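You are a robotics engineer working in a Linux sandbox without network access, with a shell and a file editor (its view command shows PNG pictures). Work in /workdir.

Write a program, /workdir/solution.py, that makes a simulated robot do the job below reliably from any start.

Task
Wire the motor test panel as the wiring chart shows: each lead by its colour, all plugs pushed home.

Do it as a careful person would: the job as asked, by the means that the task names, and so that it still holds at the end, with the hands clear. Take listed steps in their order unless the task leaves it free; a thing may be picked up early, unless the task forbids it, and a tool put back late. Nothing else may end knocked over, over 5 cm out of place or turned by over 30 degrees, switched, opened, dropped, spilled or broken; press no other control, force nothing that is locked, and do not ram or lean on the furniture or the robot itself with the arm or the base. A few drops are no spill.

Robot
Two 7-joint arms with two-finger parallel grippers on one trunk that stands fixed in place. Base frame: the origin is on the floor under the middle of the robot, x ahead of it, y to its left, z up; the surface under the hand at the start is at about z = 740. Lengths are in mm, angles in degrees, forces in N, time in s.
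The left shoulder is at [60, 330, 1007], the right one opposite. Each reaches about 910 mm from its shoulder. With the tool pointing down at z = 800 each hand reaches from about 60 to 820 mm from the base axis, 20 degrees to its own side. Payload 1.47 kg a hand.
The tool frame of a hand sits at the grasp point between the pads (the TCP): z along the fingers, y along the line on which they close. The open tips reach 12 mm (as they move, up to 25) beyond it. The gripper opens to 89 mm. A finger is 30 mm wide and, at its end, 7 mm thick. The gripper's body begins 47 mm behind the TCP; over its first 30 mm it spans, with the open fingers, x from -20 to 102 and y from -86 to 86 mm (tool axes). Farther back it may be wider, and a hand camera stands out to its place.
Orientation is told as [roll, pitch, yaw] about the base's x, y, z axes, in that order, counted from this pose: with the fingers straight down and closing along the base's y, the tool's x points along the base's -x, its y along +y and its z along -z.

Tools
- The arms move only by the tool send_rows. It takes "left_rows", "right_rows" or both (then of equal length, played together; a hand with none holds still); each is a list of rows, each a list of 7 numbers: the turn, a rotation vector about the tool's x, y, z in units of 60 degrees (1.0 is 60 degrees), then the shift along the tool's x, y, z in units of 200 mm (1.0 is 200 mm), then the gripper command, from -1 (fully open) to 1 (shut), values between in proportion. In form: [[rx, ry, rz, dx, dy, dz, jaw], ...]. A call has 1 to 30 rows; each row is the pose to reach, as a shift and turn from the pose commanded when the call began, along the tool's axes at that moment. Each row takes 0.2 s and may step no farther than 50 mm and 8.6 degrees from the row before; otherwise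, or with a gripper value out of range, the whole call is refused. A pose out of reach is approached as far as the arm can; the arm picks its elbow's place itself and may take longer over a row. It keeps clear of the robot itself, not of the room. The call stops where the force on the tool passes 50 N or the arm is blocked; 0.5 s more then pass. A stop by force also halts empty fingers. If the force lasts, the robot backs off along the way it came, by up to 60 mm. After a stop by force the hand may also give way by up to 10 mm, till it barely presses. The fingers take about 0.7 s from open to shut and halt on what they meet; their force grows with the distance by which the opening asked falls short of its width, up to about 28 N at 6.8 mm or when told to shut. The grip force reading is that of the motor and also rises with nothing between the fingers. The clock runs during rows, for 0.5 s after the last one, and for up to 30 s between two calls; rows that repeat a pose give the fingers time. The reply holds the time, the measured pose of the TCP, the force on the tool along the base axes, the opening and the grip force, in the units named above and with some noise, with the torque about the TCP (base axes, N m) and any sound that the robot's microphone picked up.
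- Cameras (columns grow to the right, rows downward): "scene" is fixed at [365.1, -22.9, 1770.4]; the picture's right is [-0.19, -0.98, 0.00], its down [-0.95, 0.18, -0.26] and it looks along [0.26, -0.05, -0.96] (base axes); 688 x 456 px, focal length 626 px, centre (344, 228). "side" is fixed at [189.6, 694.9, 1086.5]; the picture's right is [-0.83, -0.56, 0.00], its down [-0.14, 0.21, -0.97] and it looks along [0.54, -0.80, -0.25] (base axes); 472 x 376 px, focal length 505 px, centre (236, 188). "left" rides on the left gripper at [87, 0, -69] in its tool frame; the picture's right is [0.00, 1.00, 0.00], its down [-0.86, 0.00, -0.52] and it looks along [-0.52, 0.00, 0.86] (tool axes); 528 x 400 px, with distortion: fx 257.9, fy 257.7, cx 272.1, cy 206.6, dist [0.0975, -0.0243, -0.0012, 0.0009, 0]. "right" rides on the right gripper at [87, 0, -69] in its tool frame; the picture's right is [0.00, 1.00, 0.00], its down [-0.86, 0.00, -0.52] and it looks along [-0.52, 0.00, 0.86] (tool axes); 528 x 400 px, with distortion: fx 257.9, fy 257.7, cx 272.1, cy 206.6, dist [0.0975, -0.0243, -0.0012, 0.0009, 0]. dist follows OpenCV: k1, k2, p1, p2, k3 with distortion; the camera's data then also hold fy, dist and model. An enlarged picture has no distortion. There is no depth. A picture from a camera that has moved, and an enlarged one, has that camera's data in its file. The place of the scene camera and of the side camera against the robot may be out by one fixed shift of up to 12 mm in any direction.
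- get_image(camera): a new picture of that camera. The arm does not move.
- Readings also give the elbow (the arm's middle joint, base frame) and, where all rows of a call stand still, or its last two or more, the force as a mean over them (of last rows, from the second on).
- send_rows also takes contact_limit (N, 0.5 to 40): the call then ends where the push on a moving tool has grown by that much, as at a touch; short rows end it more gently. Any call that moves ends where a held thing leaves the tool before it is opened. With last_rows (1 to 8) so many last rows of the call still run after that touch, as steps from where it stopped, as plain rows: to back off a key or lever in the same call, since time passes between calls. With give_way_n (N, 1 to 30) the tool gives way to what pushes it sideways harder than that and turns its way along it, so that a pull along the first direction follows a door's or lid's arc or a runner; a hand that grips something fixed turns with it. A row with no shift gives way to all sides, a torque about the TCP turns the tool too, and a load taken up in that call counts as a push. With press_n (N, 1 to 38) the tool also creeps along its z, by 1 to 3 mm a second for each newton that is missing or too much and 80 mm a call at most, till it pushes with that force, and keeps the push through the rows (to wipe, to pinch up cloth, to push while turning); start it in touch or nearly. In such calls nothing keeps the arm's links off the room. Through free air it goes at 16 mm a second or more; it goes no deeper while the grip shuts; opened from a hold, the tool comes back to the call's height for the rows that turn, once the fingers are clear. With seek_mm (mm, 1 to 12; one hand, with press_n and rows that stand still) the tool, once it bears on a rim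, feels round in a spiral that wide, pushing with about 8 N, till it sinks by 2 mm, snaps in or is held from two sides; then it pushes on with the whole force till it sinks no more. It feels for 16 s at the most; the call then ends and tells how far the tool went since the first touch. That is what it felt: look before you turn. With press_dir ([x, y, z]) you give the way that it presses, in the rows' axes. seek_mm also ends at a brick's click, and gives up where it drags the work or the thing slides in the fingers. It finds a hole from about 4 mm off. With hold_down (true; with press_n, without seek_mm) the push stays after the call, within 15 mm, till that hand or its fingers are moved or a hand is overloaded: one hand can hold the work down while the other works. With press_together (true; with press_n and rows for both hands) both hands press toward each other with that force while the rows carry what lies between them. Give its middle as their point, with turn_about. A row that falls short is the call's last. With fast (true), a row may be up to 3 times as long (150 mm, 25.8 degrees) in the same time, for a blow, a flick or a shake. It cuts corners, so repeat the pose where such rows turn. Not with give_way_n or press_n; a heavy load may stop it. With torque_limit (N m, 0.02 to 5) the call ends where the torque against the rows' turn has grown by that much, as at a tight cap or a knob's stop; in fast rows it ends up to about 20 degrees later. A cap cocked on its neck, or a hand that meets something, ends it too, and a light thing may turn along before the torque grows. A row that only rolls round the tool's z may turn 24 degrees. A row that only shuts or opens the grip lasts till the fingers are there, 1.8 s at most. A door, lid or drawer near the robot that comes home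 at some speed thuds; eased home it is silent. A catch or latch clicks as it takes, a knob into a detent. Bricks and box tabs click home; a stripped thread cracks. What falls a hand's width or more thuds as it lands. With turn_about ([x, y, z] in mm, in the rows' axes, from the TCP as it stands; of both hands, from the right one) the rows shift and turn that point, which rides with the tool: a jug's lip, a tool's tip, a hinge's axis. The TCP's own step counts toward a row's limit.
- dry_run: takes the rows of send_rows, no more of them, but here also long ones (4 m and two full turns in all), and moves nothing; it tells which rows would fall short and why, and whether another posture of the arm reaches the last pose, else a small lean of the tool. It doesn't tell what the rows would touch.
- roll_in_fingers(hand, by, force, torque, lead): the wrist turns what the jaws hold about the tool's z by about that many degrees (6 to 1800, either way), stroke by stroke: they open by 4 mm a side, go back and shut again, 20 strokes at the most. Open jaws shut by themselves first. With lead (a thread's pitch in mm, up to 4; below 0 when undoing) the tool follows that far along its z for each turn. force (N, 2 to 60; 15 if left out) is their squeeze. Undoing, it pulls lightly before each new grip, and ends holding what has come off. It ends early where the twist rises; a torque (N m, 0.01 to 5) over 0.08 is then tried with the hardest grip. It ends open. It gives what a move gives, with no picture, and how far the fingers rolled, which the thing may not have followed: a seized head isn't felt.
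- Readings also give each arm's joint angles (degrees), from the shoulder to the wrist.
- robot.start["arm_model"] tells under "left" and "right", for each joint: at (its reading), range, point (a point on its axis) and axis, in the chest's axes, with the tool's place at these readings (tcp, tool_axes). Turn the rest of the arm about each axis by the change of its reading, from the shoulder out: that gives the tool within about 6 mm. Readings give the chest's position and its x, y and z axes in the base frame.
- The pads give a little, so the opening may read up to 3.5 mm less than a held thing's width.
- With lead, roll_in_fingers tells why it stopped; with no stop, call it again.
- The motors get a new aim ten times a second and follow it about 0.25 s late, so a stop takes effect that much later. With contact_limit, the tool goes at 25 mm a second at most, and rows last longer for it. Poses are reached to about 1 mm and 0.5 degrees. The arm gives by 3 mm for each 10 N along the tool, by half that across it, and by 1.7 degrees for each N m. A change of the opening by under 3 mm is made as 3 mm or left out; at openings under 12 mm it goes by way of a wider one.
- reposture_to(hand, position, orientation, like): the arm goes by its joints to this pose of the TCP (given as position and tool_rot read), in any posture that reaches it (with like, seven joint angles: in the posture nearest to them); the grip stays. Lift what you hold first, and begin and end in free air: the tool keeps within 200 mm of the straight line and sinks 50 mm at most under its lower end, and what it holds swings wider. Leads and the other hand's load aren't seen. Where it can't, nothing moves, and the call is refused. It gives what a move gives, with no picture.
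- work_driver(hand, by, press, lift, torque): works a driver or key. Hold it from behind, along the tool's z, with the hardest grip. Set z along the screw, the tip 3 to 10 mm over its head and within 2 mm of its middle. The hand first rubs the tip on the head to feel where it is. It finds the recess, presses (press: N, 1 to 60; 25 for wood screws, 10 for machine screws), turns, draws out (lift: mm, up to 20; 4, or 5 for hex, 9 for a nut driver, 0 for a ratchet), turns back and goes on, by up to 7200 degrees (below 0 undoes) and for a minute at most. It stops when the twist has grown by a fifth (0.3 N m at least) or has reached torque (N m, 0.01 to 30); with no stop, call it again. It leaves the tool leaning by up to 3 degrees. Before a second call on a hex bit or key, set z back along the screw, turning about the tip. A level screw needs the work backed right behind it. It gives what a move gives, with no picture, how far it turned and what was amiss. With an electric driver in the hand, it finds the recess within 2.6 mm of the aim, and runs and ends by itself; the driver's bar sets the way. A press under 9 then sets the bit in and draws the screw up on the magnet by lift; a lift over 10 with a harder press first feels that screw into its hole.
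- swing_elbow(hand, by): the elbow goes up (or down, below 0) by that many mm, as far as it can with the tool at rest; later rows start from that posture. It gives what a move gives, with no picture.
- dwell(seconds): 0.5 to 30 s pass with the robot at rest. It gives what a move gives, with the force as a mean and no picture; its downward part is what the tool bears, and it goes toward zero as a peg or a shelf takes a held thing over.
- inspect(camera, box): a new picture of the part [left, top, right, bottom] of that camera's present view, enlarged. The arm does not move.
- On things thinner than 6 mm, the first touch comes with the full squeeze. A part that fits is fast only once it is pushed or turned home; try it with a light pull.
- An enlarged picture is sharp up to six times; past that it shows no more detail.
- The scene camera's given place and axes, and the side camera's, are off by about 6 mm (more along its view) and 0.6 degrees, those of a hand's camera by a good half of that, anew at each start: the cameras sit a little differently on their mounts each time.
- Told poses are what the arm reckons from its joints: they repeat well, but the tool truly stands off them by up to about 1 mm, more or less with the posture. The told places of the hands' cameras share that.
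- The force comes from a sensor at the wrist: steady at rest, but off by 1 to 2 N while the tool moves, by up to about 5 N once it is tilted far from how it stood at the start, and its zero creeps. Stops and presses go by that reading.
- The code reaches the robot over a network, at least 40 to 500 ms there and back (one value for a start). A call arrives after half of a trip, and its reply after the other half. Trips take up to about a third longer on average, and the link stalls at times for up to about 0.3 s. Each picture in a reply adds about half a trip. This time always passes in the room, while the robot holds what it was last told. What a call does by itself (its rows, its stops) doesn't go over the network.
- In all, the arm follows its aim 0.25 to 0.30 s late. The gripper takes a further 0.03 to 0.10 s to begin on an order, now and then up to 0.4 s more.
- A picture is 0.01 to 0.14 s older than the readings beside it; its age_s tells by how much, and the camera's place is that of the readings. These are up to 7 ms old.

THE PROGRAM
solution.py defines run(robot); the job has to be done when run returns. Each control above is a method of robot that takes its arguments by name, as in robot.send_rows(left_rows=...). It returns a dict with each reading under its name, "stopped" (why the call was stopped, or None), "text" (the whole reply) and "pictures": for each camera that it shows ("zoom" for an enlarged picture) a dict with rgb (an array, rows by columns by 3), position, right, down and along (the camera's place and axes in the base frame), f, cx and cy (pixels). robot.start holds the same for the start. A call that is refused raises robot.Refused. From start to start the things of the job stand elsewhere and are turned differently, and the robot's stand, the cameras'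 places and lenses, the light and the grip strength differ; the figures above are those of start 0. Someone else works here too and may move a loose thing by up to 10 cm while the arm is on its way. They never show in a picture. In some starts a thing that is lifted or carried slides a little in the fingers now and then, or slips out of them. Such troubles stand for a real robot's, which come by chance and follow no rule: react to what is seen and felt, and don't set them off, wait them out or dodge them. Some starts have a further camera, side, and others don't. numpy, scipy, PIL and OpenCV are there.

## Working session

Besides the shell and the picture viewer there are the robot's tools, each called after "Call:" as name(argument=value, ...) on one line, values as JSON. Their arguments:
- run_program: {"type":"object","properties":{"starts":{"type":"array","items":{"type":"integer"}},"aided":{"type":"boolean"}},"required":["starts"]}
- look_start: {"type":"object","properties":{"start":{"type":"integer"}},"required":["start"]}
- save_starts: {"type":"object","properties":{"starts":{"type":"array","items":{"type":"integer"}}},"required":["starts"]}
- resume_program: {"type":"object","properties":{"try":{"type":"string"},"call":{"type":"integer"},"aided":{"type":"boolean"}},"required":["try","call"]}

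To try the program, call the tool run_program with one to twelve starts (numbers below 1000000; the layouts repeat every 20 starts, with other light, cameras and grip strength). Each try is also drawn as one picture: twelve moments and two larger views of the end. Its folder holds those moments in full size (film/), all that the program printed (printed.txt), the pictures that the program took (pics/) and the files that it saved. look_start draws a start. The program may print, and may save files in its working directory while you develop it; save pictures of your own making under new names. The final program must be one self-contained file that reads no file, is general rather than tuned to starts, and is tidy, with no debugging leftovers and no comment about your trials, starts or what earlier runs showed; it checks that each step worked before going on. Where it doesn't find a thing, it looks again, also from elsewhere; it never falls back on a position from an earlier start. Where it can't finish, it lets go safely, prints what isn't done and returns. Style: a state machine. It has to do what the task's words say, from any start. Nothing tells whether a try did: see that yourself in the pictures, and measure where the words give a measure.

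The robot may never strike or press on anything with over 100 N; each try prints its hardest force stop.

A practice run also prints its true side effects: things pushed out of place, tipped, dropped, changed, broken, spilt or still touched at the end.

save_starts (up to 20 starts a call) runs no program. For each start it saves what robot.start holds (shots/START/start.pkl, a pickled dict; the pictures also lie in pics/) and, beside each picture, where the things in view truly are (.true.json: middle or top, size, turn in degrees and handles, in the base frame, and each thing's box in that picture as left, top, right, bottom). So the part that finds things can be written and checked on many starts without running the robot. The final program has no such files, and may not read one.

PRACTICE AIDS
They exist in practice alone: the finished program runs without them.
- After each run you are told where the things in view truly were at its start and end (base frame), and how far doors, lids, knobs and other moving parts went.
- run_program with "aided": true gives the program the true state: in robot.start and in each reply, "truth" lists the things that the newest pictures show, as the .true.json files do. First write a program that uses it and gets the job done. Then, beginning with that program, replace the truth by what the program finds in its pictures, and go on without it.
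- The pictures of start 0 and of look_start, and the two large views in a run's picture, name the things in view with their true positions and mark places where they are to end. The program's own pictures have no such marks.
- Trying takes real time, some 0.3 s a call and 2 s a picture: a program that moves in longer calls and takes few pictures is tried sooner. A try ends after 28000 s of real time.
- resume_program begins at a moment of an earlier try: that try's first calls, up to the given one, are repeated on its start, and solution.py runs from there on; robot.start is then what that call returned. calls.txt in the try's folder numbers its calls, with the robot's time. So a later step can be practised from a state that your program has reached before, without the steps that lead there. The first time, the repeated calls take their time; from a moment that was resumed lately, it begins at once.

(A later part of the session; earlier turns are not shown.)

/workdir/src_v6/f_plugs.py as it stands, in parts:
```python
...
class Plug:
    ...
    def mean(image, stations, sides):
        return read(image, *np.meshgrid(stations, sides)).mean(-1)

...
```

View /workdir/v/m.png

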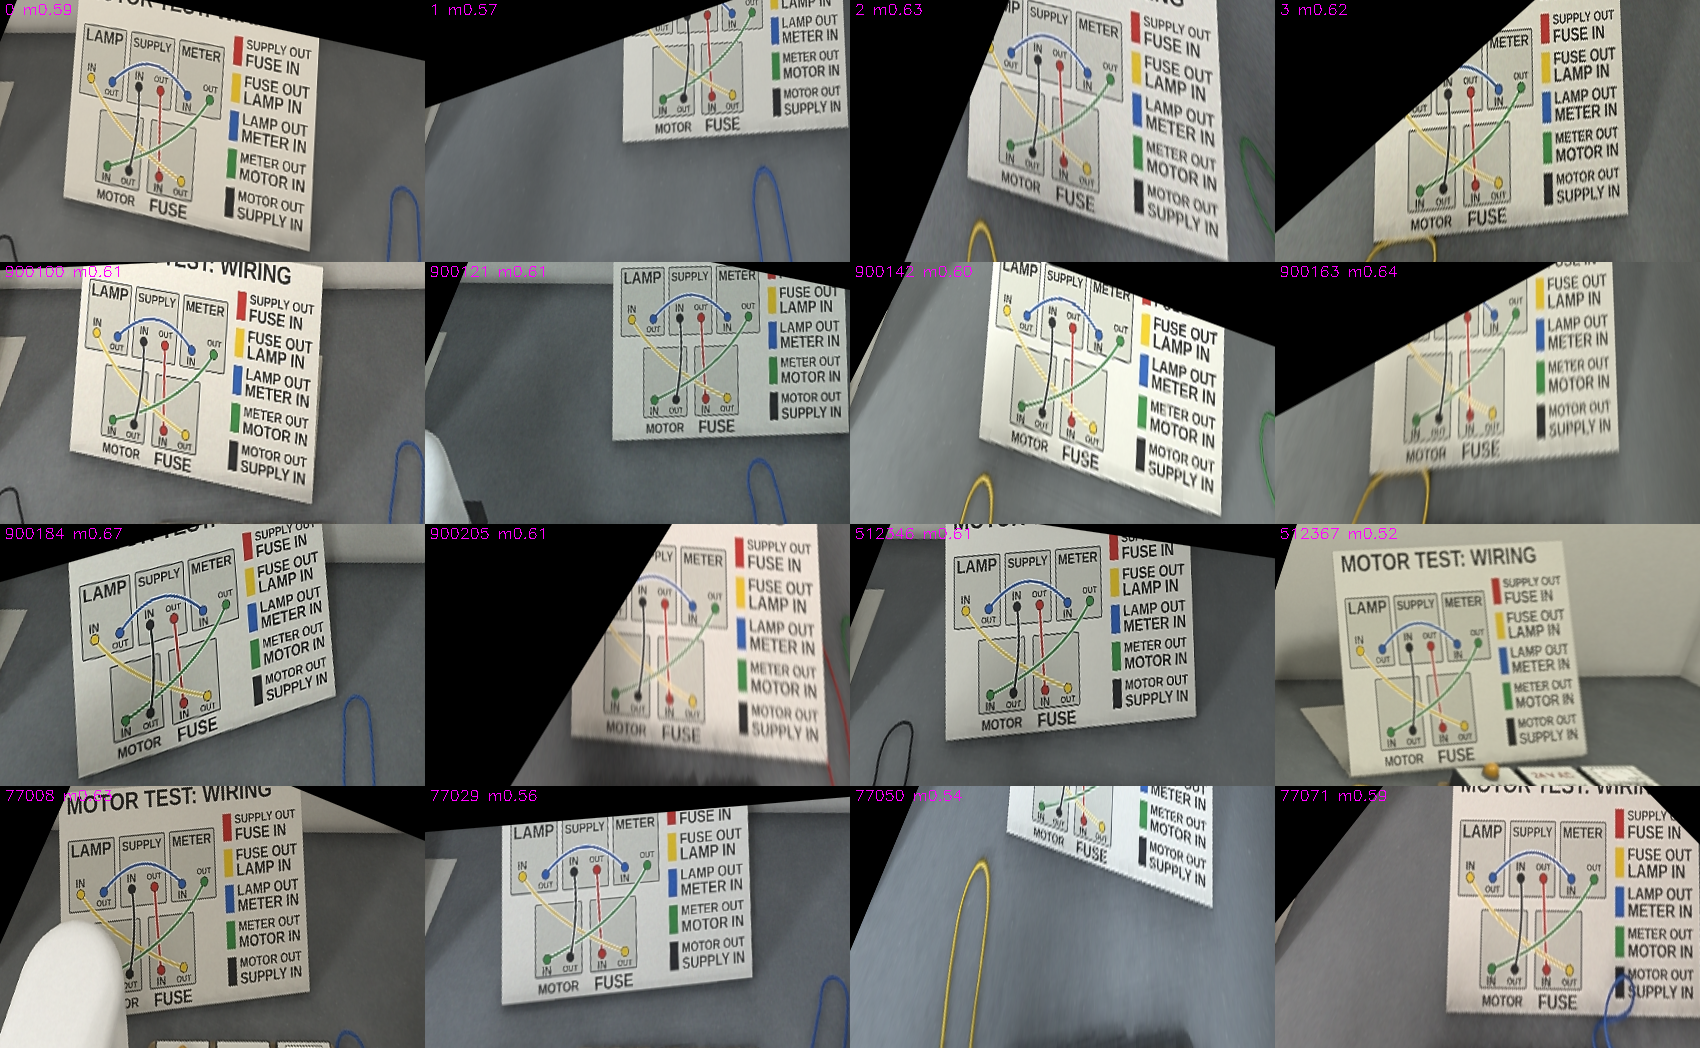

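Call:
run_program(starts=[100,101,102,103,104,105,106,107,108,109,110,111], aided=false)

```text
start 100: the program ran to its end; ended at 1986 s after 990 calls; force stops 0; side effects: none; picture: runs/027_start100/film.png
truly, at the start (base frame, mm): red lead middle [609.0, -195.0, 750.0]; red plug middle [498.0, -177.0, 746.0], turned -90.0 degrees; red plug middle [498.0, -220.0, 746.0], turned -90.0 degrees; yellow lead middle [553.0, 120.0, 743.0]; yellow plug middle [474.0, 112.0, 746.0], turned -114.0 degrees; yellow plug middle [456.0, 73.0, 746.0], turned -114.0 degrees; blue lead middle [785.0, -288.0, 743.0]; blue plug middle [684.0, -234.0, 746.0], turned -107.0 degrees; blue plug middle [671.0, -275.0, 746.0], turned -107.0 degrees; green lead middle [710.0, -423.0, 743.0]; green plug middle [601.0, -389.0, 746.0], turned -96.0 degrees; green plug middle [596.0, -432.0, 746.0], turned -96.0 degrees; black lead middle [738.0, 336.0, 743.0]; black plug middle [630.0, 299.0, 746.0], turned -60.0 degrees; black plug middle [651.0, 262.0, 746.0], turned -60.0 degrees
truly, at the end (base frame, mm): red lead middle [658.0, -57.0, 806.0]; red plug middle [590.0, -59.0, 796.0], turned -126.0 degrees; red plug middle [690.0, -51.0, 796.0], turned 70.0 degrees; yellow lead middle [647.0, 19.0, 823.0]; yellow plug middle [690.0, 85.0, 796.0], turned -143.0 degrees; yellow plug middle [590.0, -101.0, 796.0], turned 160.0 degrees; blue lead middle [670.0, -23.0, 812.0]; blue plug middle [690.0, 43.0, 796.0], turned -83.0 degrees; blue plug middle [690.0, -103.0, 796.0], turned 37.0 degrees; green lead middle [604.0, -65.0, 860.0]; green plug middle [690.0, -145.0, 796.0], turned 38.0 degrees; green plug middle [590.0, 41.0, 796.0], turned 84.0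 degrees; black lead middle [688.0, -30.0, 819.0]; black plug middle [690.0, -9.0, 796.0], turned -158.0 degrees; black plug middle [590.0, -1.0, 796.0], turned -69.0 degrees

start 101: the program ran to its end; ended at 1823 s after 920 calls; force stops 0; side effects: none; picture: runs/027_start101/film.png
truly, at the start (base frame, mm): red lead middle [462.0, -313.0, 743.0]; red plug middle [368.0, -245.0, 746.0], turned -114.0 degrees; red plug middle [353.0, -286.0, 746.0], turned -115.0 degrees; yellow lead middle [462.0, 75.0, 747.0]; yellow plug middle [398.0, 59.0, 746.0], turned -118.0 degrees; yellow plug middle [378.0, 21.0, 746.0], turned -118.0 degrees; blue lead middle [667.0, -254.0, 743.0]; blue plug middle [552.0, -257.0, 746.0], turned -78.0 degrees; blue plug middle [562.0, -299.0, 746.0], turned -77.0 degrees; green lead middle [539.0, -320.0, 744.0]; green plug middle [428.0, -345.0, 746.0], turned -65.0 degrees; green plug middle [447.0, -391.0, 746.0], turned -58.0 degrees; black lead middle [528.0, 115.0, 743.0]; black plug middle [429.0, 172.0, 746.0], turned -109.0 degrees; black plug middle [415.0, 131.0, 746.0], turned -109.0 degrees; red scrap tray middle [562.0, 405.0, 755.0], turned -90.0 degrees
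truly, at the end (base frame, mm): red lead middle [557.0, -161.0, 811.0]; red plug middle [590.0, -101.0, 796.0], turned -143.0 degrees; red plug middle [490.0, -109.0, 796.0], turned -27.0 degrees; yellow lead middle [510.0, -53.0, 829.0]; yellow plug middle [490.0, -151.0, 796.0], turned -23.0 degrees; yellow plug middle [590.0, 35.0, 796.0], turned -175.0 degrees; blue lead middle [638.0, -75.0, 817.0]; blue plug middle [590.0, -7.0, 796.0], turned -113.0 degrees; blue plug middle [590.0, -153.0, 796.0], turned 39.0 degrees; green lead middle [562.0, -91.0, 841.0]; green plug middle [590.0, -195.0, 796.0], turned -3.0 degrees; green plug middle [490.0, -9.0, 796.0], turned -111.0 degrees; black lead middle [526.0, -110.0, 839.0]; black plug middle [490.0, -51.0, 796.0], turned 169.0 degrees; black plug middle [590.0, -59.0, 796.0], turned -121.0 degrees; melted brown coupler middle [472.0, 430.0, 747.0], turned -90.0 degrees

start 102: the program ran to its end; ended at 1793 s after 945 calls; force stops 0; side effects: none; picture: runs/027_start102/film.png
truly, at the start (base frame, mm): red lead middle [560.0, -197.0, 743.0]; red plug middle [445.0, -201.0, 746.0], turned -77.0 degrees; red plug middle [455.0, -243.0, 746.0], turned -77.0 degrees; yellow lead middle [634.0, 257.0, 743.0]; yellow plug middle [523.0, 283.0, 746.0], turned -93.0 degrees; yellow plug middle [521.0, 240.0, 746.0], turned -93.0 degrees; blue lead middle [489.0, -98.0, 743.0]; blue plug middle [373.0, -86.0, 746.0], turned -67.0 degrees; blue plug middle [389.0, -125.0, 746.0], turned -67.0 degrees; green lead middle [684.0, -273.0, 743.0]; green plug middle [580.0, -320.0, 746.0], turned -55.0 degrees; green plug middle [605.0, -355.0, 746.0], turned -55.0 degrees; black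 lead middle [556.0, 340.0, 743.0]; black plug middle [476.0, 422.0, 746.0], turned -125.0 degrees; black plug middle [451.0, 387.0, 746.0], turned -125.0 degrees; wiring chart middle [809.0, 60.0, 873.0], turned -96.0 degrees
truly, at the end (base frame, mm): red lead middle [538.0, 104.0, 821.0]; red plug middle [590.0, 49.0, 796.0], turned 26.0 degrees; red plug middle [490.0, 41.0, 796.0], turned 127.0 degrees; yellow lead middle [529.0, 115.0, 857.0]; yellow plug middle [490.0, -1.0, 796.0], turned -21.0 degrees; yellow plug middle [590.0, 185.0, 796.0], turned 9.0 degrees; blue lead middle [629.0, 73.0, 810.0]; blue plug middle [590.0, 143.0, 796.0], turned -145.0 degrees; blue plug middle [590.0, -3.0, 796.0], turned 38.0 degrees; green lead middle [538.0, 22.0, 832.0]; green plug middle [490.0, 141.0, 796.0], turned 165.0 degrees; green plug middle [590.0, -45.0, 796.0], turned -52.0 degrees; black lead middle [532.0, 40.0, 832.0]; black plug middle [490.0, 99.0, 796.0], turned 163.0 degrees; black plug middle [590.0, 91.0, 796.0], turned -126.0 degrees; melted brown coupler middle [472.0, 580.0, 747.0], turned -90.0 degrees

start 103: the program ran to its end; ended at 2009 s after 1004 calls; force stops 0; side effects: none; picture: runs/027_start103/film.png
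truly, at the start (base frame, mm): red lead middle [499.0, -288.0, 743.0]; red plug middle [398.0, -233.0, 746.0], turned -108.0 degrees; red plug middle [386.0, -274.0, 746.0], turned -109.0 degrees; yellow lead middle [654.0, 213.0, 752.0]; yellow plug middle [578.0, 226.0, 746.0], turned -116.0 degrees; yellow plug middle [559.0, 187.0, 746.0], turned -116.0 degrees; blue lead middle [449.0, -114.0, 743.0]; blue plug middle [380.0, -34.0, 746.0], turned -85.0 degrees; blue plug middle [384.0, -77.0, 746.0], turned -85.0 degrees; green lead middle [636.0, -368.0, 743.0]; green plug middle [535.0, -307.0, 746.0], turned -113.0 degrees; green plug middle [524.0, -356.0, 746.0], turned -108.0 degrees; black lead middle [491.0, 359.0, 743.0]; black plug middle [381.0, 326.0, 746.0], turned -62.0 degrees; black plug middle [401.0, 288.0, 746.0], turned -62.0 degrees
truly, at the end (base frame, mm): red lead middle [567.0, -48.0, 821.0]; red plug middle [590.0, -1.0, 796.0], turned -114.0 degrees; red plug middle [490.0, -9.0, 796.0], turned 49.0 degrees; yellow lead middle [558.0, 51.0, 825.0]; yellow plug middle [590.0, 135.0, 796.0], turned -175.0 degrees; yellow plug middle [490.0, -51.0, 796.0], turned 38.0 degrees; blue lead middle [582.0, -7.0, 822.0]; blue plug middle [590.0, 93.0, 796.0], turned 68.0 degrees; blue plug middle [590.0, -53.0, 796.0], turned 41.0 degrees; green lead middle [580.0, 26.0, 845.0]; green plug middle [489.0, 91.0, 796.0], turned -85.0 degrees; green plug middle [590.0, -95.0, 796.0], turned 39.0 degrees; black lead middle [576.0, 10.0, 827.0]; black plug middle [490.0, 49.0, 796.0], turned -69.0 degrees; black plug middle [590.0, 41.0, 796.0], turned -67.0 degrees; melted brown coupler middle [472.0, 530.0, 747.0], turned -90.0 degrees

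start 104: the program ran to its end; ended at 2009 s after 1044 calls; force stops 0; side effects: none; picture: runs/027_start104/film.png
truly, at the start (base frame, mm): red lead middle [543.0, -299.0, 744.0]; red plug middle [460.0, -217.0, 746.0], turned -99.0 degrees; red plug middle [453.0, -260.0, 746.0], turned -100.0 degrees; yellow lead middle [672.0, 115.0, 744.0]; yellow plug middle [653.0, 136.0, 746.0], turned -86.0 degrees; yellow plug middle [656.0, 93.0, 746.0], turned -87.0 degrees; blue lead middle [758.0, -271.0, 743.0]; blue plug middle [645.0, -251.0, 746.0], turned -89.0 degrees; blue plug middle [646.0, -294.0, 746.0], turned -89.0 degrees; green lead middle [613.0, -356.0, 743.0]; green plug middle [499.0, -365.0, 746.0], turned -75.0 degrees; green plug middle [510.0, -406.0, 746.0], turned -75.0 degrees; black lead middle [631.0, 197.0, 743.0]; black plug middle [529.0, 249.0, 746.0], turned -106.0 degrees; black plug middle [517.0, 208.0, 746.0], turned -106.0 degrees
truly, at the end (base frame, mm): red lead middle [615.0, -57.0, 828.0]; red plug middle [540.0, -109.0, 796.0], turned -161.0 degrees; red plug middle [640.0, -101.0, 796.0], turned 29.0 degrees; yellow lead middle [595.0, -33.0, 851.0]; yellow plug middle [540.0, -151.0, 796.0], turned -54.0 degrees; yellow plug middle [640.0, 35.0, 796.0], turned -112.0 degrees; blue lead middle [671.0, -87.0, 842.0]; blue plug middle [640.0, -153.0, 796.0], turned 38.0 degrees; blue plug middle [640.0, -7.0, 796.0], turned 21.0 degrees; green lead middle [579.0, -121.0, 870.0]; green plug middle [540.0, -9.0, 796.0], turned 109.0 degrees; green plug middle [640.0, -195.0, 796.0], turned -46.0 degrees; black lead middle [590.0, -112.0, 834.0]; black plug middle [540.0, -51.0, 796.0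], turned -153.0 degrees; black plug middle [640.0, -59.0, 796.0], turned -114.0 degrees; melted brown coupler middle [522.0, 430.0, 747.0], turned -90.0 degrees

start 105: the program ran to its end; ended at 1582 s after 878 calls; force stops 0; side effects: none; picture: runs/027_start105/film.png
truly, at the start (base frame, mm): red lead middle [681.0, -257.0, 743.0]; red plug middle [569.0, -225.0, 746.0], turned -86.0 degrees; red plug middle [572.0, -268.0, 746.0], turned -86.0 degrees; yellow lead middle [566.0, 260.0, 743.0]; yellow plug middle [452.0, 248.0, 746.0], turned -74.0 degrees; yellow plug middle [464.0, 207.0, 746.0], turned -73.0 degrees; blue lead middle [494.0, -169.0, 743.0]; blue plug middle [411.0, -88.0, 746.0], turned -115.0 degrees; blue plug middle [393.0, -127.0, 746.0], turned -115.0 degrees; green lead middle [684.0, -349.0, 743.0]; green plug middle [573.0, -322.0, 746.0], turned -93.0 degrees; green plug middle [571.0, -365.0, 746.0], turned -93.0 degrees; black lead middle [477.0, 237.0, 744.0]; black plug middle [369.0, 203.0, 746.0], turned -60.0 degrees; black plug middle [390.0, 166.0, 746.0], turned -60.0 degrees
truly, at the end (base frame, mm): red lead middle [534.0, -68.0, 819.0]; red plug middle [590.0, -1.0, 796.0], turned 159.0 degrees; red plug middle [490.0, -9.0, 796.0], turned -158.0 degrees; yellow lead middle [585.0, 33.0, 842.0]; yellow plug middle [590.0, 135.0, 796.0], turned -111.0 degrees; yellow plug middle [490.0, -51.0, 796.0], turned -23.0 degrees; blue lead middle [634.0, 25.0, 813.0]; blue plug middle [590.0, 93.0, 796.0], turned -128.0 degrees; blue plug middle [590.0, -53.0, 796.0], turned 52.0 degrees; green lead middle [578.0, 24.0, 843.0]; green plug middle [490.0, 91.0, 796.0], turned -83.0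 degrees; green plug middle [590.0, -95.0, 796.0], turned 37.0 degrees; black lead middle [541.0, -16.0, 816.0]; black plug middle [590.0, 41.0, 796.0], turned -172.0 degrees; black plug middle [490.0, 49.0, 796.0], turned -98.0 degrees; melted brown coupler middle [472.0, 530.0, 747.0], turned -90.0 degrees

start 106: the program ran to its end; ended at 1765 s after 985 calls; force stops 0; side effects: none; picture: runs/027_start106/film.png
truly, at the start (base frame, mm): red lead middle [465.0, -245.0, 744.0]; red plug middle [351.0, -237.0, 746.0], turned -81.0 degrees; red plug middle [358.0, -279.0, 746.0], turned -81.0 degrees; yellow lead middle [488.0, 206.0, 743.0]; yellow plug middle [380.0, 173.0, 746.0], turned -66.0 degrees; yellow plug middle [397.0, 134.0, 746.0], turned -66.0 degrees; blue lead middle [461.0, -147.0, 743.0]; blue plug middle [387.0, -56.0, 746.0], turned -116.0 degrees; blue plug middle [368.0, -95.0, 746.0], turned -116.0 degrees; green lead middle [566.0, -228.0, 743.0]; green plug middle [457.0, -263.0, 746.0], turned -62.0 degrees; green plug middle [477.0, -300.0, 746.0], turned -62.0 degrees; black lead middle [663.0, 360.0, 743.0]; black plug middle [549.0, 373.0, 746.0], turned -86.0 degrees; black plug middle [552.0, 331.0, 746.0], turned -86.0 degrees
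truly, at the end (base frame, mm): red lead middle [525.0, 32.0, 810.0]; red plug middle [590.0, -1.0, 796.0], turned -22.0 degrees; red plug middle [490.0, -9.0, 796.0], turned 77.0 degrees; yellow lead middle [574.0, 48.0, 843.0]; yellow plug middle [590.0, 135.0, 796.0], turned -97.0 degrees; yellow plug middle [490.0, -51.0, 796.0], turned -24.0 degrees; blue lead middle [554.0, 23.0, 827.0]; blue plug middle [590.0, 93.0, 796.0], turned -143.0 degrees; blue plug middle [590.0, -53.0, 796.0], turned 54.0 degrees; green lead middle [574.0, 21.0, 850.0]; green plug middle [590.0, -95.0, 796.0], turned 57.0 degrees; green plug middle [490.0, 91.0, 796.0], turned 94.0 degrees; black lead middle [520.0, 38.0, 817.0]; black plug middle [590.0, 41.0, 796.0], turned 52.0 degrees; black plug middle [490.0, 49.0, 796.0], turned -128.0 degrees; melted brown coupler middle [472.0, 530.0, 747.0], turned -90.0 degrees

start 107: the program ran to its end; ended at 1765 s after 892 calls; force stops 0; side effects: none; picture: runs/027_start107/film.png
truly, at the start (base frame, mm): red lead middle [605.0, -279.0, 743.0]; red plug middle [511.0, -214.0, 746.0], turned -114.0 degrees; red plug middle [494.0, -253.0, 746.0], turned -114.0 degrees; yellow lead middle [701.0, 309.0, 743.0]; yellow plug middle [589.0, 286.0, 746.0], turned -67.0 degrees; yellow plug middle [606.0, 246.0, 746.0], turned -67.0 degrees; blue lead middle [548.0, -66.0, 743.0]; blue plug middle [471.0, -1.0, 746.0], turned -71.0 degrees; blue plug middle [484.0, -42.0, 746.0], turned -71.0 degrees; green lead middle [708.0, -310.0, 743.0]; green plug middle [597.0, -279.0, 746.0], turned -94.0 degrees; green plug middle [594.0, -322.0, 746.0], turned -95.0 degrees; black lead middle [607.0, 428.0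, 743.0]; black plug middle [497.0, 396.0, 746.0], turned -63.0 degrees; black plug middle [517.0, 358.0, 746.0], turned -63.0 degrees
truly, at the end (base frame, mm): red lead middle [640.0, 6.0, 809.0]; red plug middle [690.0, 49.0, 796.0], turned 33.0 degrees; red plug middle [590.0, 41.0, 796.0], turned -62.0 degrees; yellow lead middle [620.0, 103.0, 815.0]; yellow plug middle [590.0, -1.0, 796.0], turned -5.0 degrees; yellow plug middle [690.0, 185.0, 796.0], turned -96.0 degrees; blue lead middle [665.0, 66.0, 844.0]; blue plug middle [690.0, -3.0, 796.0], turned -54.0 degrees; blue plug middle [690.0, 143.0, 796.0], turned -113.0 degrees; green lead middle [632.0, 46.0, 832.0]; green plug middle [589.0, 141.0, 796.0], turned 155.0 degrees; green plug middle [690.0, -45.0, 796.0], turned -6.0 degrees; black lead middle [688.0, 70.0, 830.0]; black plug middle [690.0, 91.0, 796.0], turned -155.0 degrees; black plug middle [590.0, 99.0, 796.0], turned -68.0 degrees

start 108: the program ran to its end; ended at 1552 s after 833 calls; force stops 0; side effects: none; picture: runs/027_start108/film.png
truly, at the start (base frame, mm): red lead middle [474.0, -169.0, 744.0]; red plug middle [364.0, -133.0, 746.0], turned -75.0 degrees; red plug middle [374.0, -175.0, 746.0], turned -75.0 degrees; yellow lead middle [486.0, 85.0, 778.0]; yellow plug middle [395.0, 136.0, 746.0], turned -109.0 degrees; yellow plug middle [381.0, 95.0, 746.0], turned -109.0 degrees; blue lead middle [604.0, -160.0, 743.0]; blue plug middle [490.0, -146.0, 746.0], turned -87.0 degrees; blue plug middle [492.0, -189.0, 746.0], turned -86.0 degrees; green lead middle [557.0, -228.0, 743.0]; green plug middle [443.0, -240.0, 746.0], turned -73.0 degrees; green plug middle [456.0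, -281.0, 746.0], turned -73.0 degrees; black lead middle [560.0, 248.0, 743.0]; black plug middle [447.0, 225.0, 746.0], turned -68.0 degrees; black plug middle [463.0, 186.0, 746.0], turned -68.0 degrees; wiring chart middle [807.0, 115.0, 873.0], turned -84.0 degrees
truly, at the end (base frame, mm): red lead middle [565.0, 45.0, 817.0]; red plug middle [490.0, -9.0, 796.0], turned -173.0 degrees; red plug middle [590.0, -1.0, 796.0], turned 25.0 degrees; yellow lead middle [577.0, 26.0, 864.0]; yellow plug middle [490.0, -51.0, 796.0], turned -5.0 degrees; yellow plug middle [590.0, 135.0, 796.0], turned 32.0 degrees; blue lead middle [626.0, 32.0, 805.0]; blue plug middle [590.0, 93.0, 796.0], turned 158.0 degrees; blue plug middle [590.0, -53.0, 796.0], turned 50.0 degrees; green lead middle [580.0, 24.0, 851.0]; green plug middle [490.0, 91.0, 796.0], turned -67.0 degrees; green plug middle [590.0, -95.0, 796.0], turned 37.0 degrees; black lead middle [533.0, -11.0, 851.0]; black plug middle [490.0, 49.0, 796.0], turned 176.0 degrees; black plug middle [590.0, 41.0, 796.0], turned -113.0 degrees; melted brown coupler middle [472.0, 530.0, 747.0], turned -90.0 degrees

start 109: the program ran to its end; ended at 2422 s after 1152 calls; force stops 0; side effects: none; picture: runs/027_start109/film.png
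truly, at the start (base frame, mm): red lead middle [540.0, -189.0, 743.0]; red plug middle [442.0, -141.0, 746.0], turned -105.0 degrees; red plug middle [430.0, -182.0, 746.0], turned -105.0 degrees; yellow lead middle [515.0, 195.0, 743.0]; yellow plug middle [404.0, 215.0, 746.0], turned -93.0 degrees; yellow plug middle [402.0, 172.0, 746.0], turned -93.0 degrees; blue lead middle [722.0, -236.0, 743.0]; blue plug middle [624.0, -176.0, 746.0], turned -111.0 degrees; blue plug middle [609.0, -216.0, 746.0], turned -111.0 degrees; green lead middle [694.0, -350.0, 743.0]; green plug middle [581.0, -329.0, 746.0], turned -89.0 degrees; green plug middle [582.0, -372.0, 746.0], turned -89.0 degrees; black lead middle [601.0, 199.0, 743.0]; black plug middle [499.0, 241.0, 746.0], turned -109.0 degrees; black plug middle [485.0, 200.0, 746.0], turned -109.0 degrees
truly, at the end (base frame, mm): red lead middle [619.0, -55.0, 812.0]; red plug middle [640.0, -1.0, 796.0], turned -128.0 degrees; red plug middle [540.0, -9.0, 796.0], turned -41.0 degrees; yellow lead middle [575.0, 57.0, 878.0]; yellow plug middle [540.0, -51.0, 796.0], turned -20.0 degrees; yellow plug middle [640.0, 135.0, 796.0], turned -6.0 degrees; blue lead middle [629.0, 56.0, 813.0]; blue plug middle [640.0, 93.0, 796.0], turned -113.0 degrees; blue plug middle [640.0, -53.0, 796.0], turned 53.0 degrees; green lead middle [566.0, -20.0, 825.0]; green plug middle [540.0, 91.0, 796.0], turned -107.0 degrees; green plug middle [640.0, -95.0, 796.0], turned 24.0 degrees; black lead middle [594.0, -7.0, 820.0]; black plug middle [540.0, 49.0, 796.0], turned -87.0 degrees; black plug middle [640.0, 41.0, 796.0], turned -39.0 degrees; melted brown coupler middle [522.0, 530.0, 747.0], turned -90.0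 degrees

start 110: the program ran to its end; ended at 1519 s after 808 calls; force stops 0; side effects: none; picture: runs/027_start110/film.png
truly, at the start (base frame, mm): red lead middle [498.0, -255.0, 743.0]; red plug middle [384.0, -249.0, 746.0], turned -82.0 degrees; red plug middle [390.0, -291.0, 746.0], turned -82.0 degrees; yellow lead middle [680.0, 247.0, 743.0]; yellow plug middle [568.0, 221.0, 746.0], turned -68.0 degrees; yellow plug middle [586.0, 183.0, 746.0], turned -65.0 degrees; blue lead middle [440.0, -112.0, 743.0]; blue plug middle [356.0, -47.0, 746.0], turned -75.0 degrees; blue plug middle [367.0, -89.0, 746.0], turned -75.0 degrees; green lead middle [684.0, -371.0, 743.0]; green plug middle [574.0, -340.0, 746.0], turned -95.0 degrees; green plug middle [571.0, -383.0, 746.0], turned -95.0 degrees; black lead middle [564.0, 258.0, 743.0]; black plug middle [449.0, 256.0, 746.0], turned -78.0 degrees; black plug middle [459.0, 214.0, 746.0], turned -78.0 degrees
truly, at the end (base frame, mm): red lead middle [501.0, -1.0, 815.0]; red plug middle [490.0, -9.0, 796.0], turned 82.0 degrees; red plug middle [590.0, -1.0, 796.0], turned -25.0 degrees; yellow lead middle [507.0, 55.0, 819.0]; yellow plug middle [490.0, -51.0, 796.0], turned -5.0 degrees; yellow plug middle [590.0, 135.0, 796.0], turned -113.0 degrees; blue lead middle [557.0, 29.0, 826.0]; blue plug middle [590.0, -53.0, 796.0], turned -23.0 degrees; blue plug middle [590.0, 93.0, 796.0], turned -171.0 degrees; green lead middle [579.0, 27.0, 851.0]; green plug middle [490.0, 91.0, 796.0], turned -38.0 degrees; green plug middle [590.0, -95.0, 796.0], turned 38.0 degrees; black lead middle [551.0, 58.0, 802.0]; black plug middle [590.0, 41.0, 796.0], turned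 -173.0 degrees; black plug middle [490.0, 49.0, 796.0], turned 109.0 degrees; melted brown coupler middle [472.0, 530.0, 747.0], turned -90.0 degrees

start 111: the program ran to its end; ended at 1938 s after 901 calls; force stops 0; side effects: none; picture: runs/027_start111/film.png
truly, at the start (base frame, mm): red lead middle [541.0, -146.0, 743.0]; red plug middle [432.0, -183.0, 746.0], turned -61.0 degrees; red plug middle [453.0, -220.0, 746.0], turned -61.0 degrees; yellow lead middle [511.0, 231.0, 743.0]; yellow plug middle [408.0, 234.0, 746.0], turned -100.0 degrees; yellow plug middle [401.0, 192.0, 746.0], turned -100.0 degrees; blue lead middle [730.0, -86.0, 771.0]; blue plug middle [653.0, -101.0, 746.0], turned -58.0 degrees; blue plug middle [676.0, -136.0, 746.0], turned -57.0 degrees; green lead middle [630.0, -375.0, 743.0]; green plug middle [524.0, -331.0, 746.0], turned -101.0 degrees; green plug middle [515.0, -373.0, 746.0], turned -101.0 degrees; black lead middle [617.0, 335.0, 743.0]; black plug middle [504.0, 351.0, 746.0], turned -87.0 degrees; black plug middle [506.0, 308.0, 746.0], turned -87.0 degrees
truly, at the end (base frame, mm): red lead middle [577.0, 98.0, 824.0]; red plug middle [640.0, 49.0, 796.0], turned -4.0 degrees; red plug middle [540.0, 41.0, 796.0], turned 76.0 degrees; yellow lead middle [591.0, 87.0, 841.0]; yellow plug middle [640.0, 185.0, 796.0], turned -158.0 degrees; yellow plug middle [540.0, -1.0, 796.0], turned -8.0 degrees; blue lead middle [654.0, 71.0, 839.0]; blue plug middle [640.0, 143.0, 796.0], turned -129.0 degrees; blue plug middle [640.0, -3.0, 796.0], turned -39.0 degrees; green lead middle [601.0, 57.0, 826.0]; green plug middle [640.0, -45.0, 796.0], turned -6.0 degrees; green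 plug middle [540.0, 141.0, 796.0], turned 19.0 degrees; black lead middle [638.0, 67.0, 836.0]; black plug middle [640.0, 91.0, 796.0], turned -151.0 degrees; black plug middle [540.0, 99.0, 796.0], turned -67.0 degrees
```

```bash
cd /workdir && ls runs/027_start100 runs/027_start100/film && for r in runs/027_start*; do echo "$r: $(cat $r/printed.txt | head -5) | $(cmp $r/solution.py solution.py && echo same)"; done; python3 - <<'EOF'
import cv2,glob,numpy as np
t=[]
for r in sorted(glob.glob('/workdir/runs/027_start*')):
    im=cv2.imread(r+'/film.png')[600:1000,18:622].copy()
    f=sorted(glob.glob(r+'/film/*'))[-1]
    im=cv2.resize(cv2.imread(f),(604,400))
    cv2.putText(im,r[-3:],(4,20),0,0.7,(255,0,255),2); t.append(im)
cv2.imwrite('/workdir/v/m.png',np.vstack([np.hstack(t[i:i+3]) for i in range(0,12,3)]))
EOF
```

```text
runs/027_start100:
calls.txt
film
film.png
pics
printed.txt
solution.py

runs/027_start100/film:
00_0s.png
01_50s.png
02_109s.png
03_195s.png
04_307s.png
05_475s.png
06_695s.png
07_857s.png
08_1058s.png
09_1376s.png
10_1698s.png
11_1986s.png
runs/027_start100:  | same
runs/027_start101:  | same
runs/027_start102:  | same
runs/027_start103:  | same
runs/027_start104:  | same
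runs/027_start105:  | same
runs/027_start106:  | same
runs/027_start107:  | same
runs/027_start108:  | same
runs/027_start109:  | same
runs/027_start110:  | same
runs/027_start111:  | same
```

View /workdir/v/m.png

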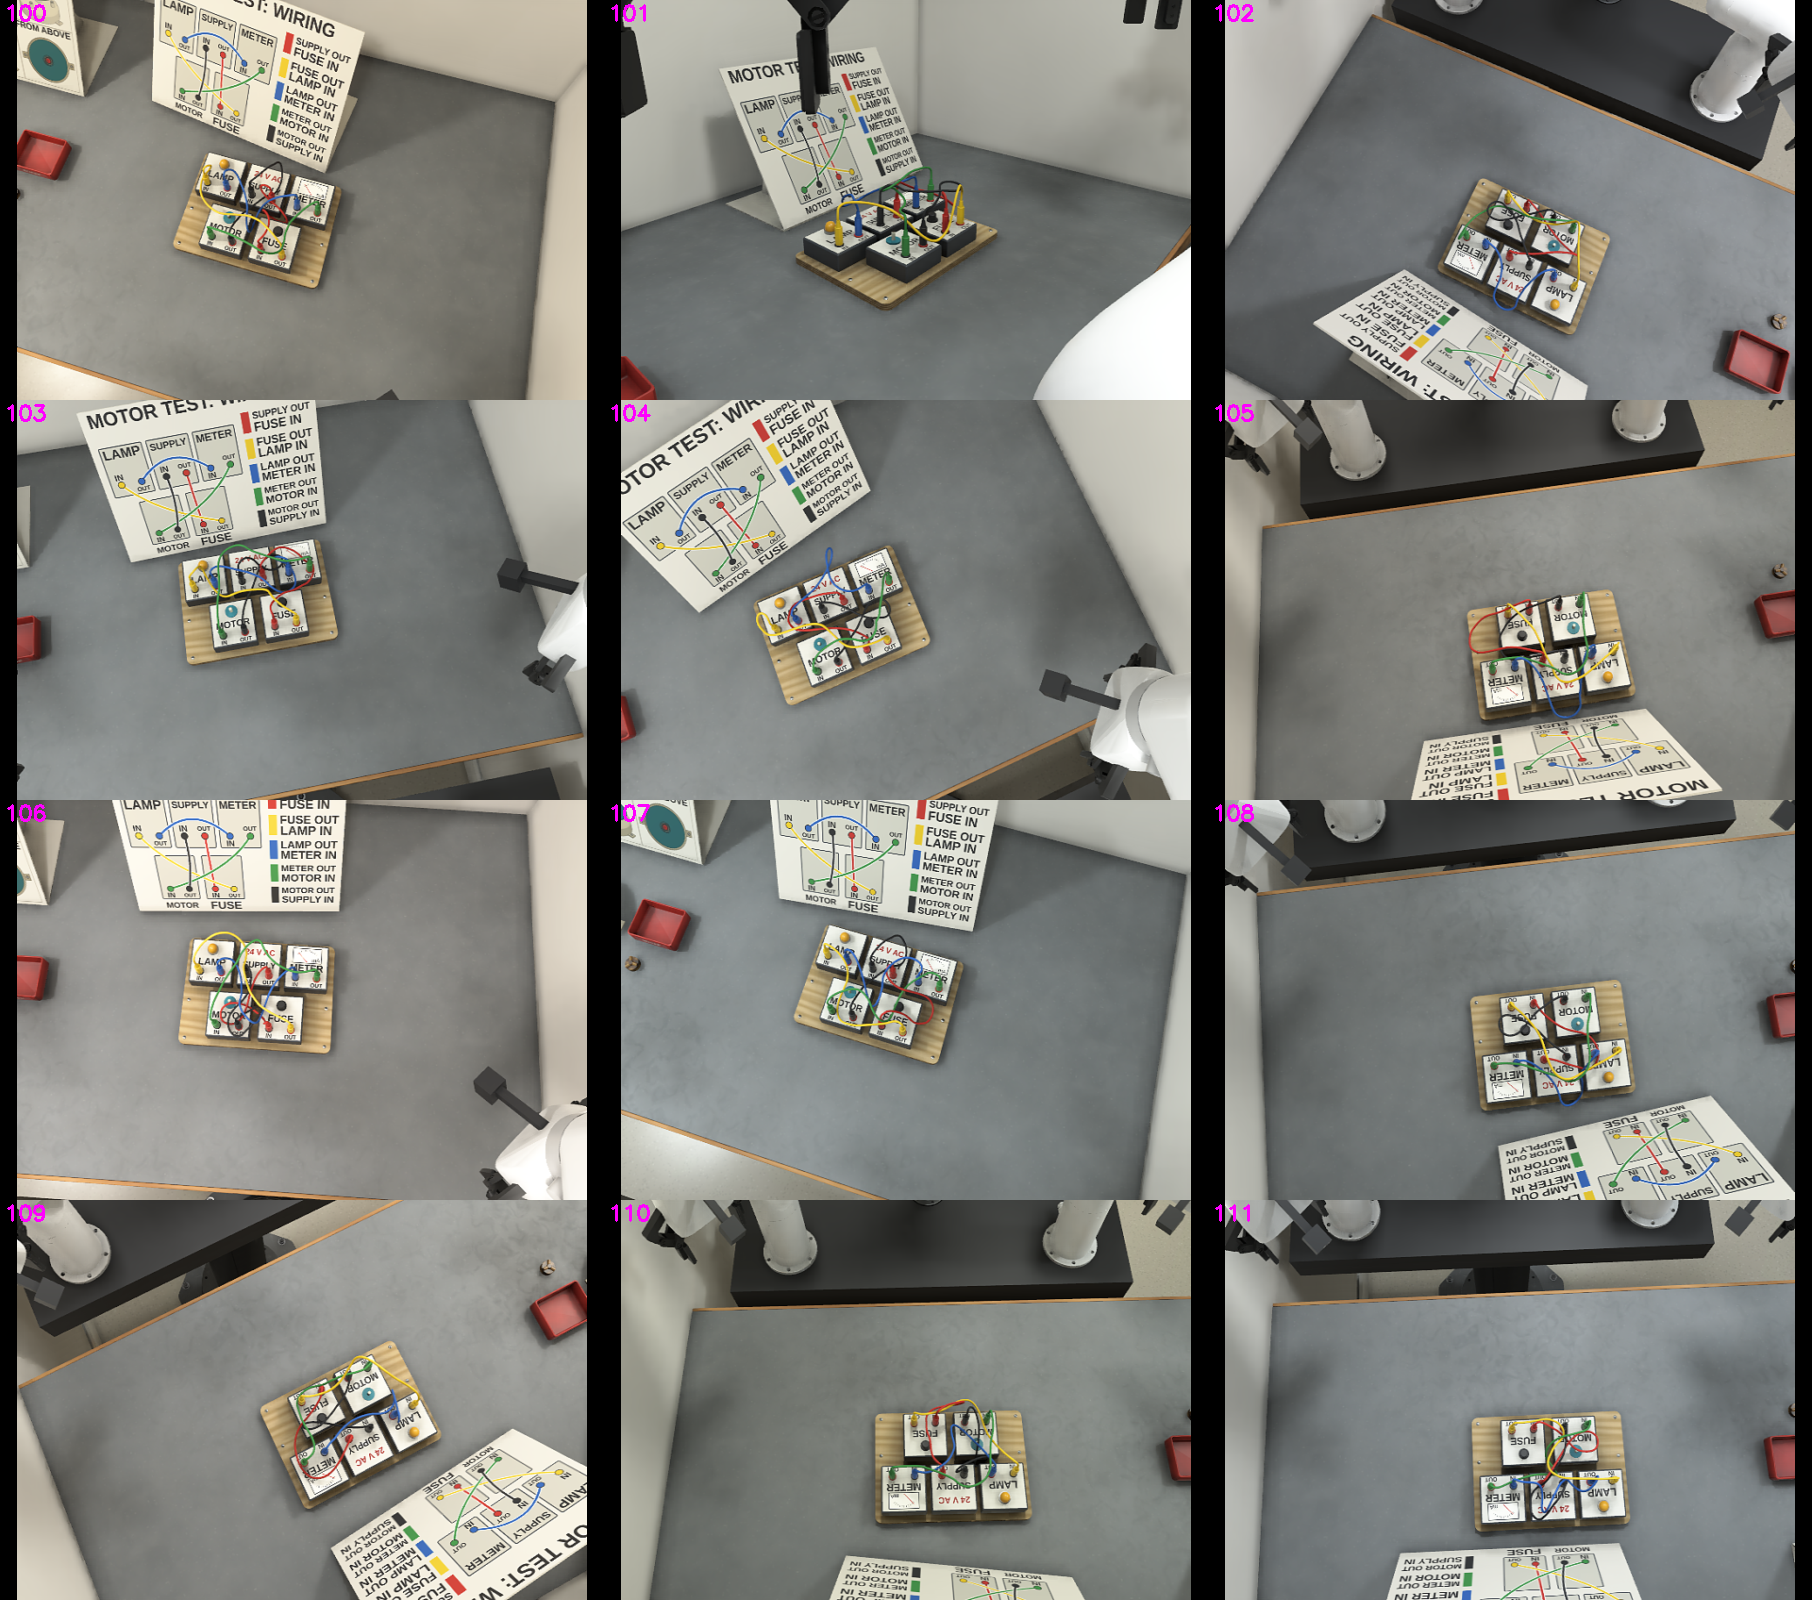

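```bash
cd /workdir && cat > verify.py <<'EOF'
import sys,numpy as np
S={'LAMP IN':(50,115),'LAMP OUT':(50,73),'SUPPLY IN':(50,21),'SUPPLY OUT':(50,-21),'METER IN':(50,-73),'METER OUT':(50,-115),'MOTOR IN':(-50,71),'MOTOR OUT':(-50,29),'FUSE IN':(-50,-29),'FUSE OUT':(-50,-71)}
W=[('SUPPLY OUT','FUSE IN'),('FUSE OUT','LAMP IN'),('LAMP OUT','METER IN'),('METER OUT','MOTOR IN'),('MOTOR OUT','SUPPLY IN')] # red yellow blue green black
for line in sys.stdin:
    n,*v=line.split(); P=np.array(v,float).reshape(5,2,2)
    c=np.round((P.reshape(-1,2).mean(0)-np.mean(list(S.values()),0))/10)*10
    e=max(min(np.abs(p-c-np.array([S[a],S[b]])).max(),np.abs(p-c-np.array([S[b],S[a]])).max()) for p,(a,b) in zip(P,W))
    print(n,'panel',c,'largest miss mm',e)
EOF
python3 verify.py <<'EOF'
100 590 -59 690 -51 690 85 590 -101 690 43 690 -103 690 -145 590 41 690 -9 590 -1
101 590 -101 490 -109 490 -151 590 35 590 -7 590 -153 590 -195 490 -9 490 -51 590 -59
102 590 49 490 41 490 -1 590 185 590 143 590 -3 490 141 590 -45 490 99 590 91
103 590 -1 490 -9 590 135 490 -51 590 93 590 -53 489 91 590 -95 490 49 590 41
104 540 -109 640 -101 540 -151 640 35 640 -153 640 -7 540 -9 640 -195 540 -51 640 -59
105 590 -1 490 -9 590 135 490 -51 590 93 590 -53 490 91 590 -95 590 41 490 49
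106 590 -1 490 -9 590 135 490 -51 590 93 590 -53 590 -95 490 91 590 41 490 49
107 690 49 590 41 590 -1 690 185 690 -3 690 143 589 141 690 -45 690 91 590 99
108 490 -9 590 -1 490 -51 590 135 590 93 590 -53 490 91 590 -95 490 49 590 41
109 640 -1 540 -9 540 -51 640 135 640 93 640 -53 540 91 640 -95 540 49 640 41
110 490 -9 590 -1 490 -51 590 135 590 -53 590 93 490 91 590 -95 590 41 490 49
111 640 49 540 41 640 185 540 -1 640 143 640 -3 640 -45 540 141 640 91 540 99
EOF
cat runs/027_start*/calls.txt | awk '{$1="";$2="";$3=""; print}' | sort | uniq -c; ls runs/027_start109/pics | tail -3
```

```text
100 panel [640. -30.] largest miss mm 0.0
101 panel [540. -80.] largest miss mm 0.0
102 panel [540.  70.] largest miss mm 0.0
103 panel [540.  20.] largest miss mm 1.0
104 panel [590. -80.] largest miss mm 0.0
105 panel [540.  20.] largest miss mm 0.0
106 panel [540.  20.] largest miss mm 0.0
107 panel [640.  70.] largest miss mm 1.0
108 panel [540.  20.] largest miss mm 0.0
109 panel [590.  20.] largest miss mm 0.0
110 panel [540.  20.] largest miss mm 0.0
111 panel [590.  70.] largest miss mm 0.0
     24    get_image
   2248    inspect
   1302    reposture_to
   7778    send_rows
997_zoom.png
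999_zoom.json
999_zoom.png
```

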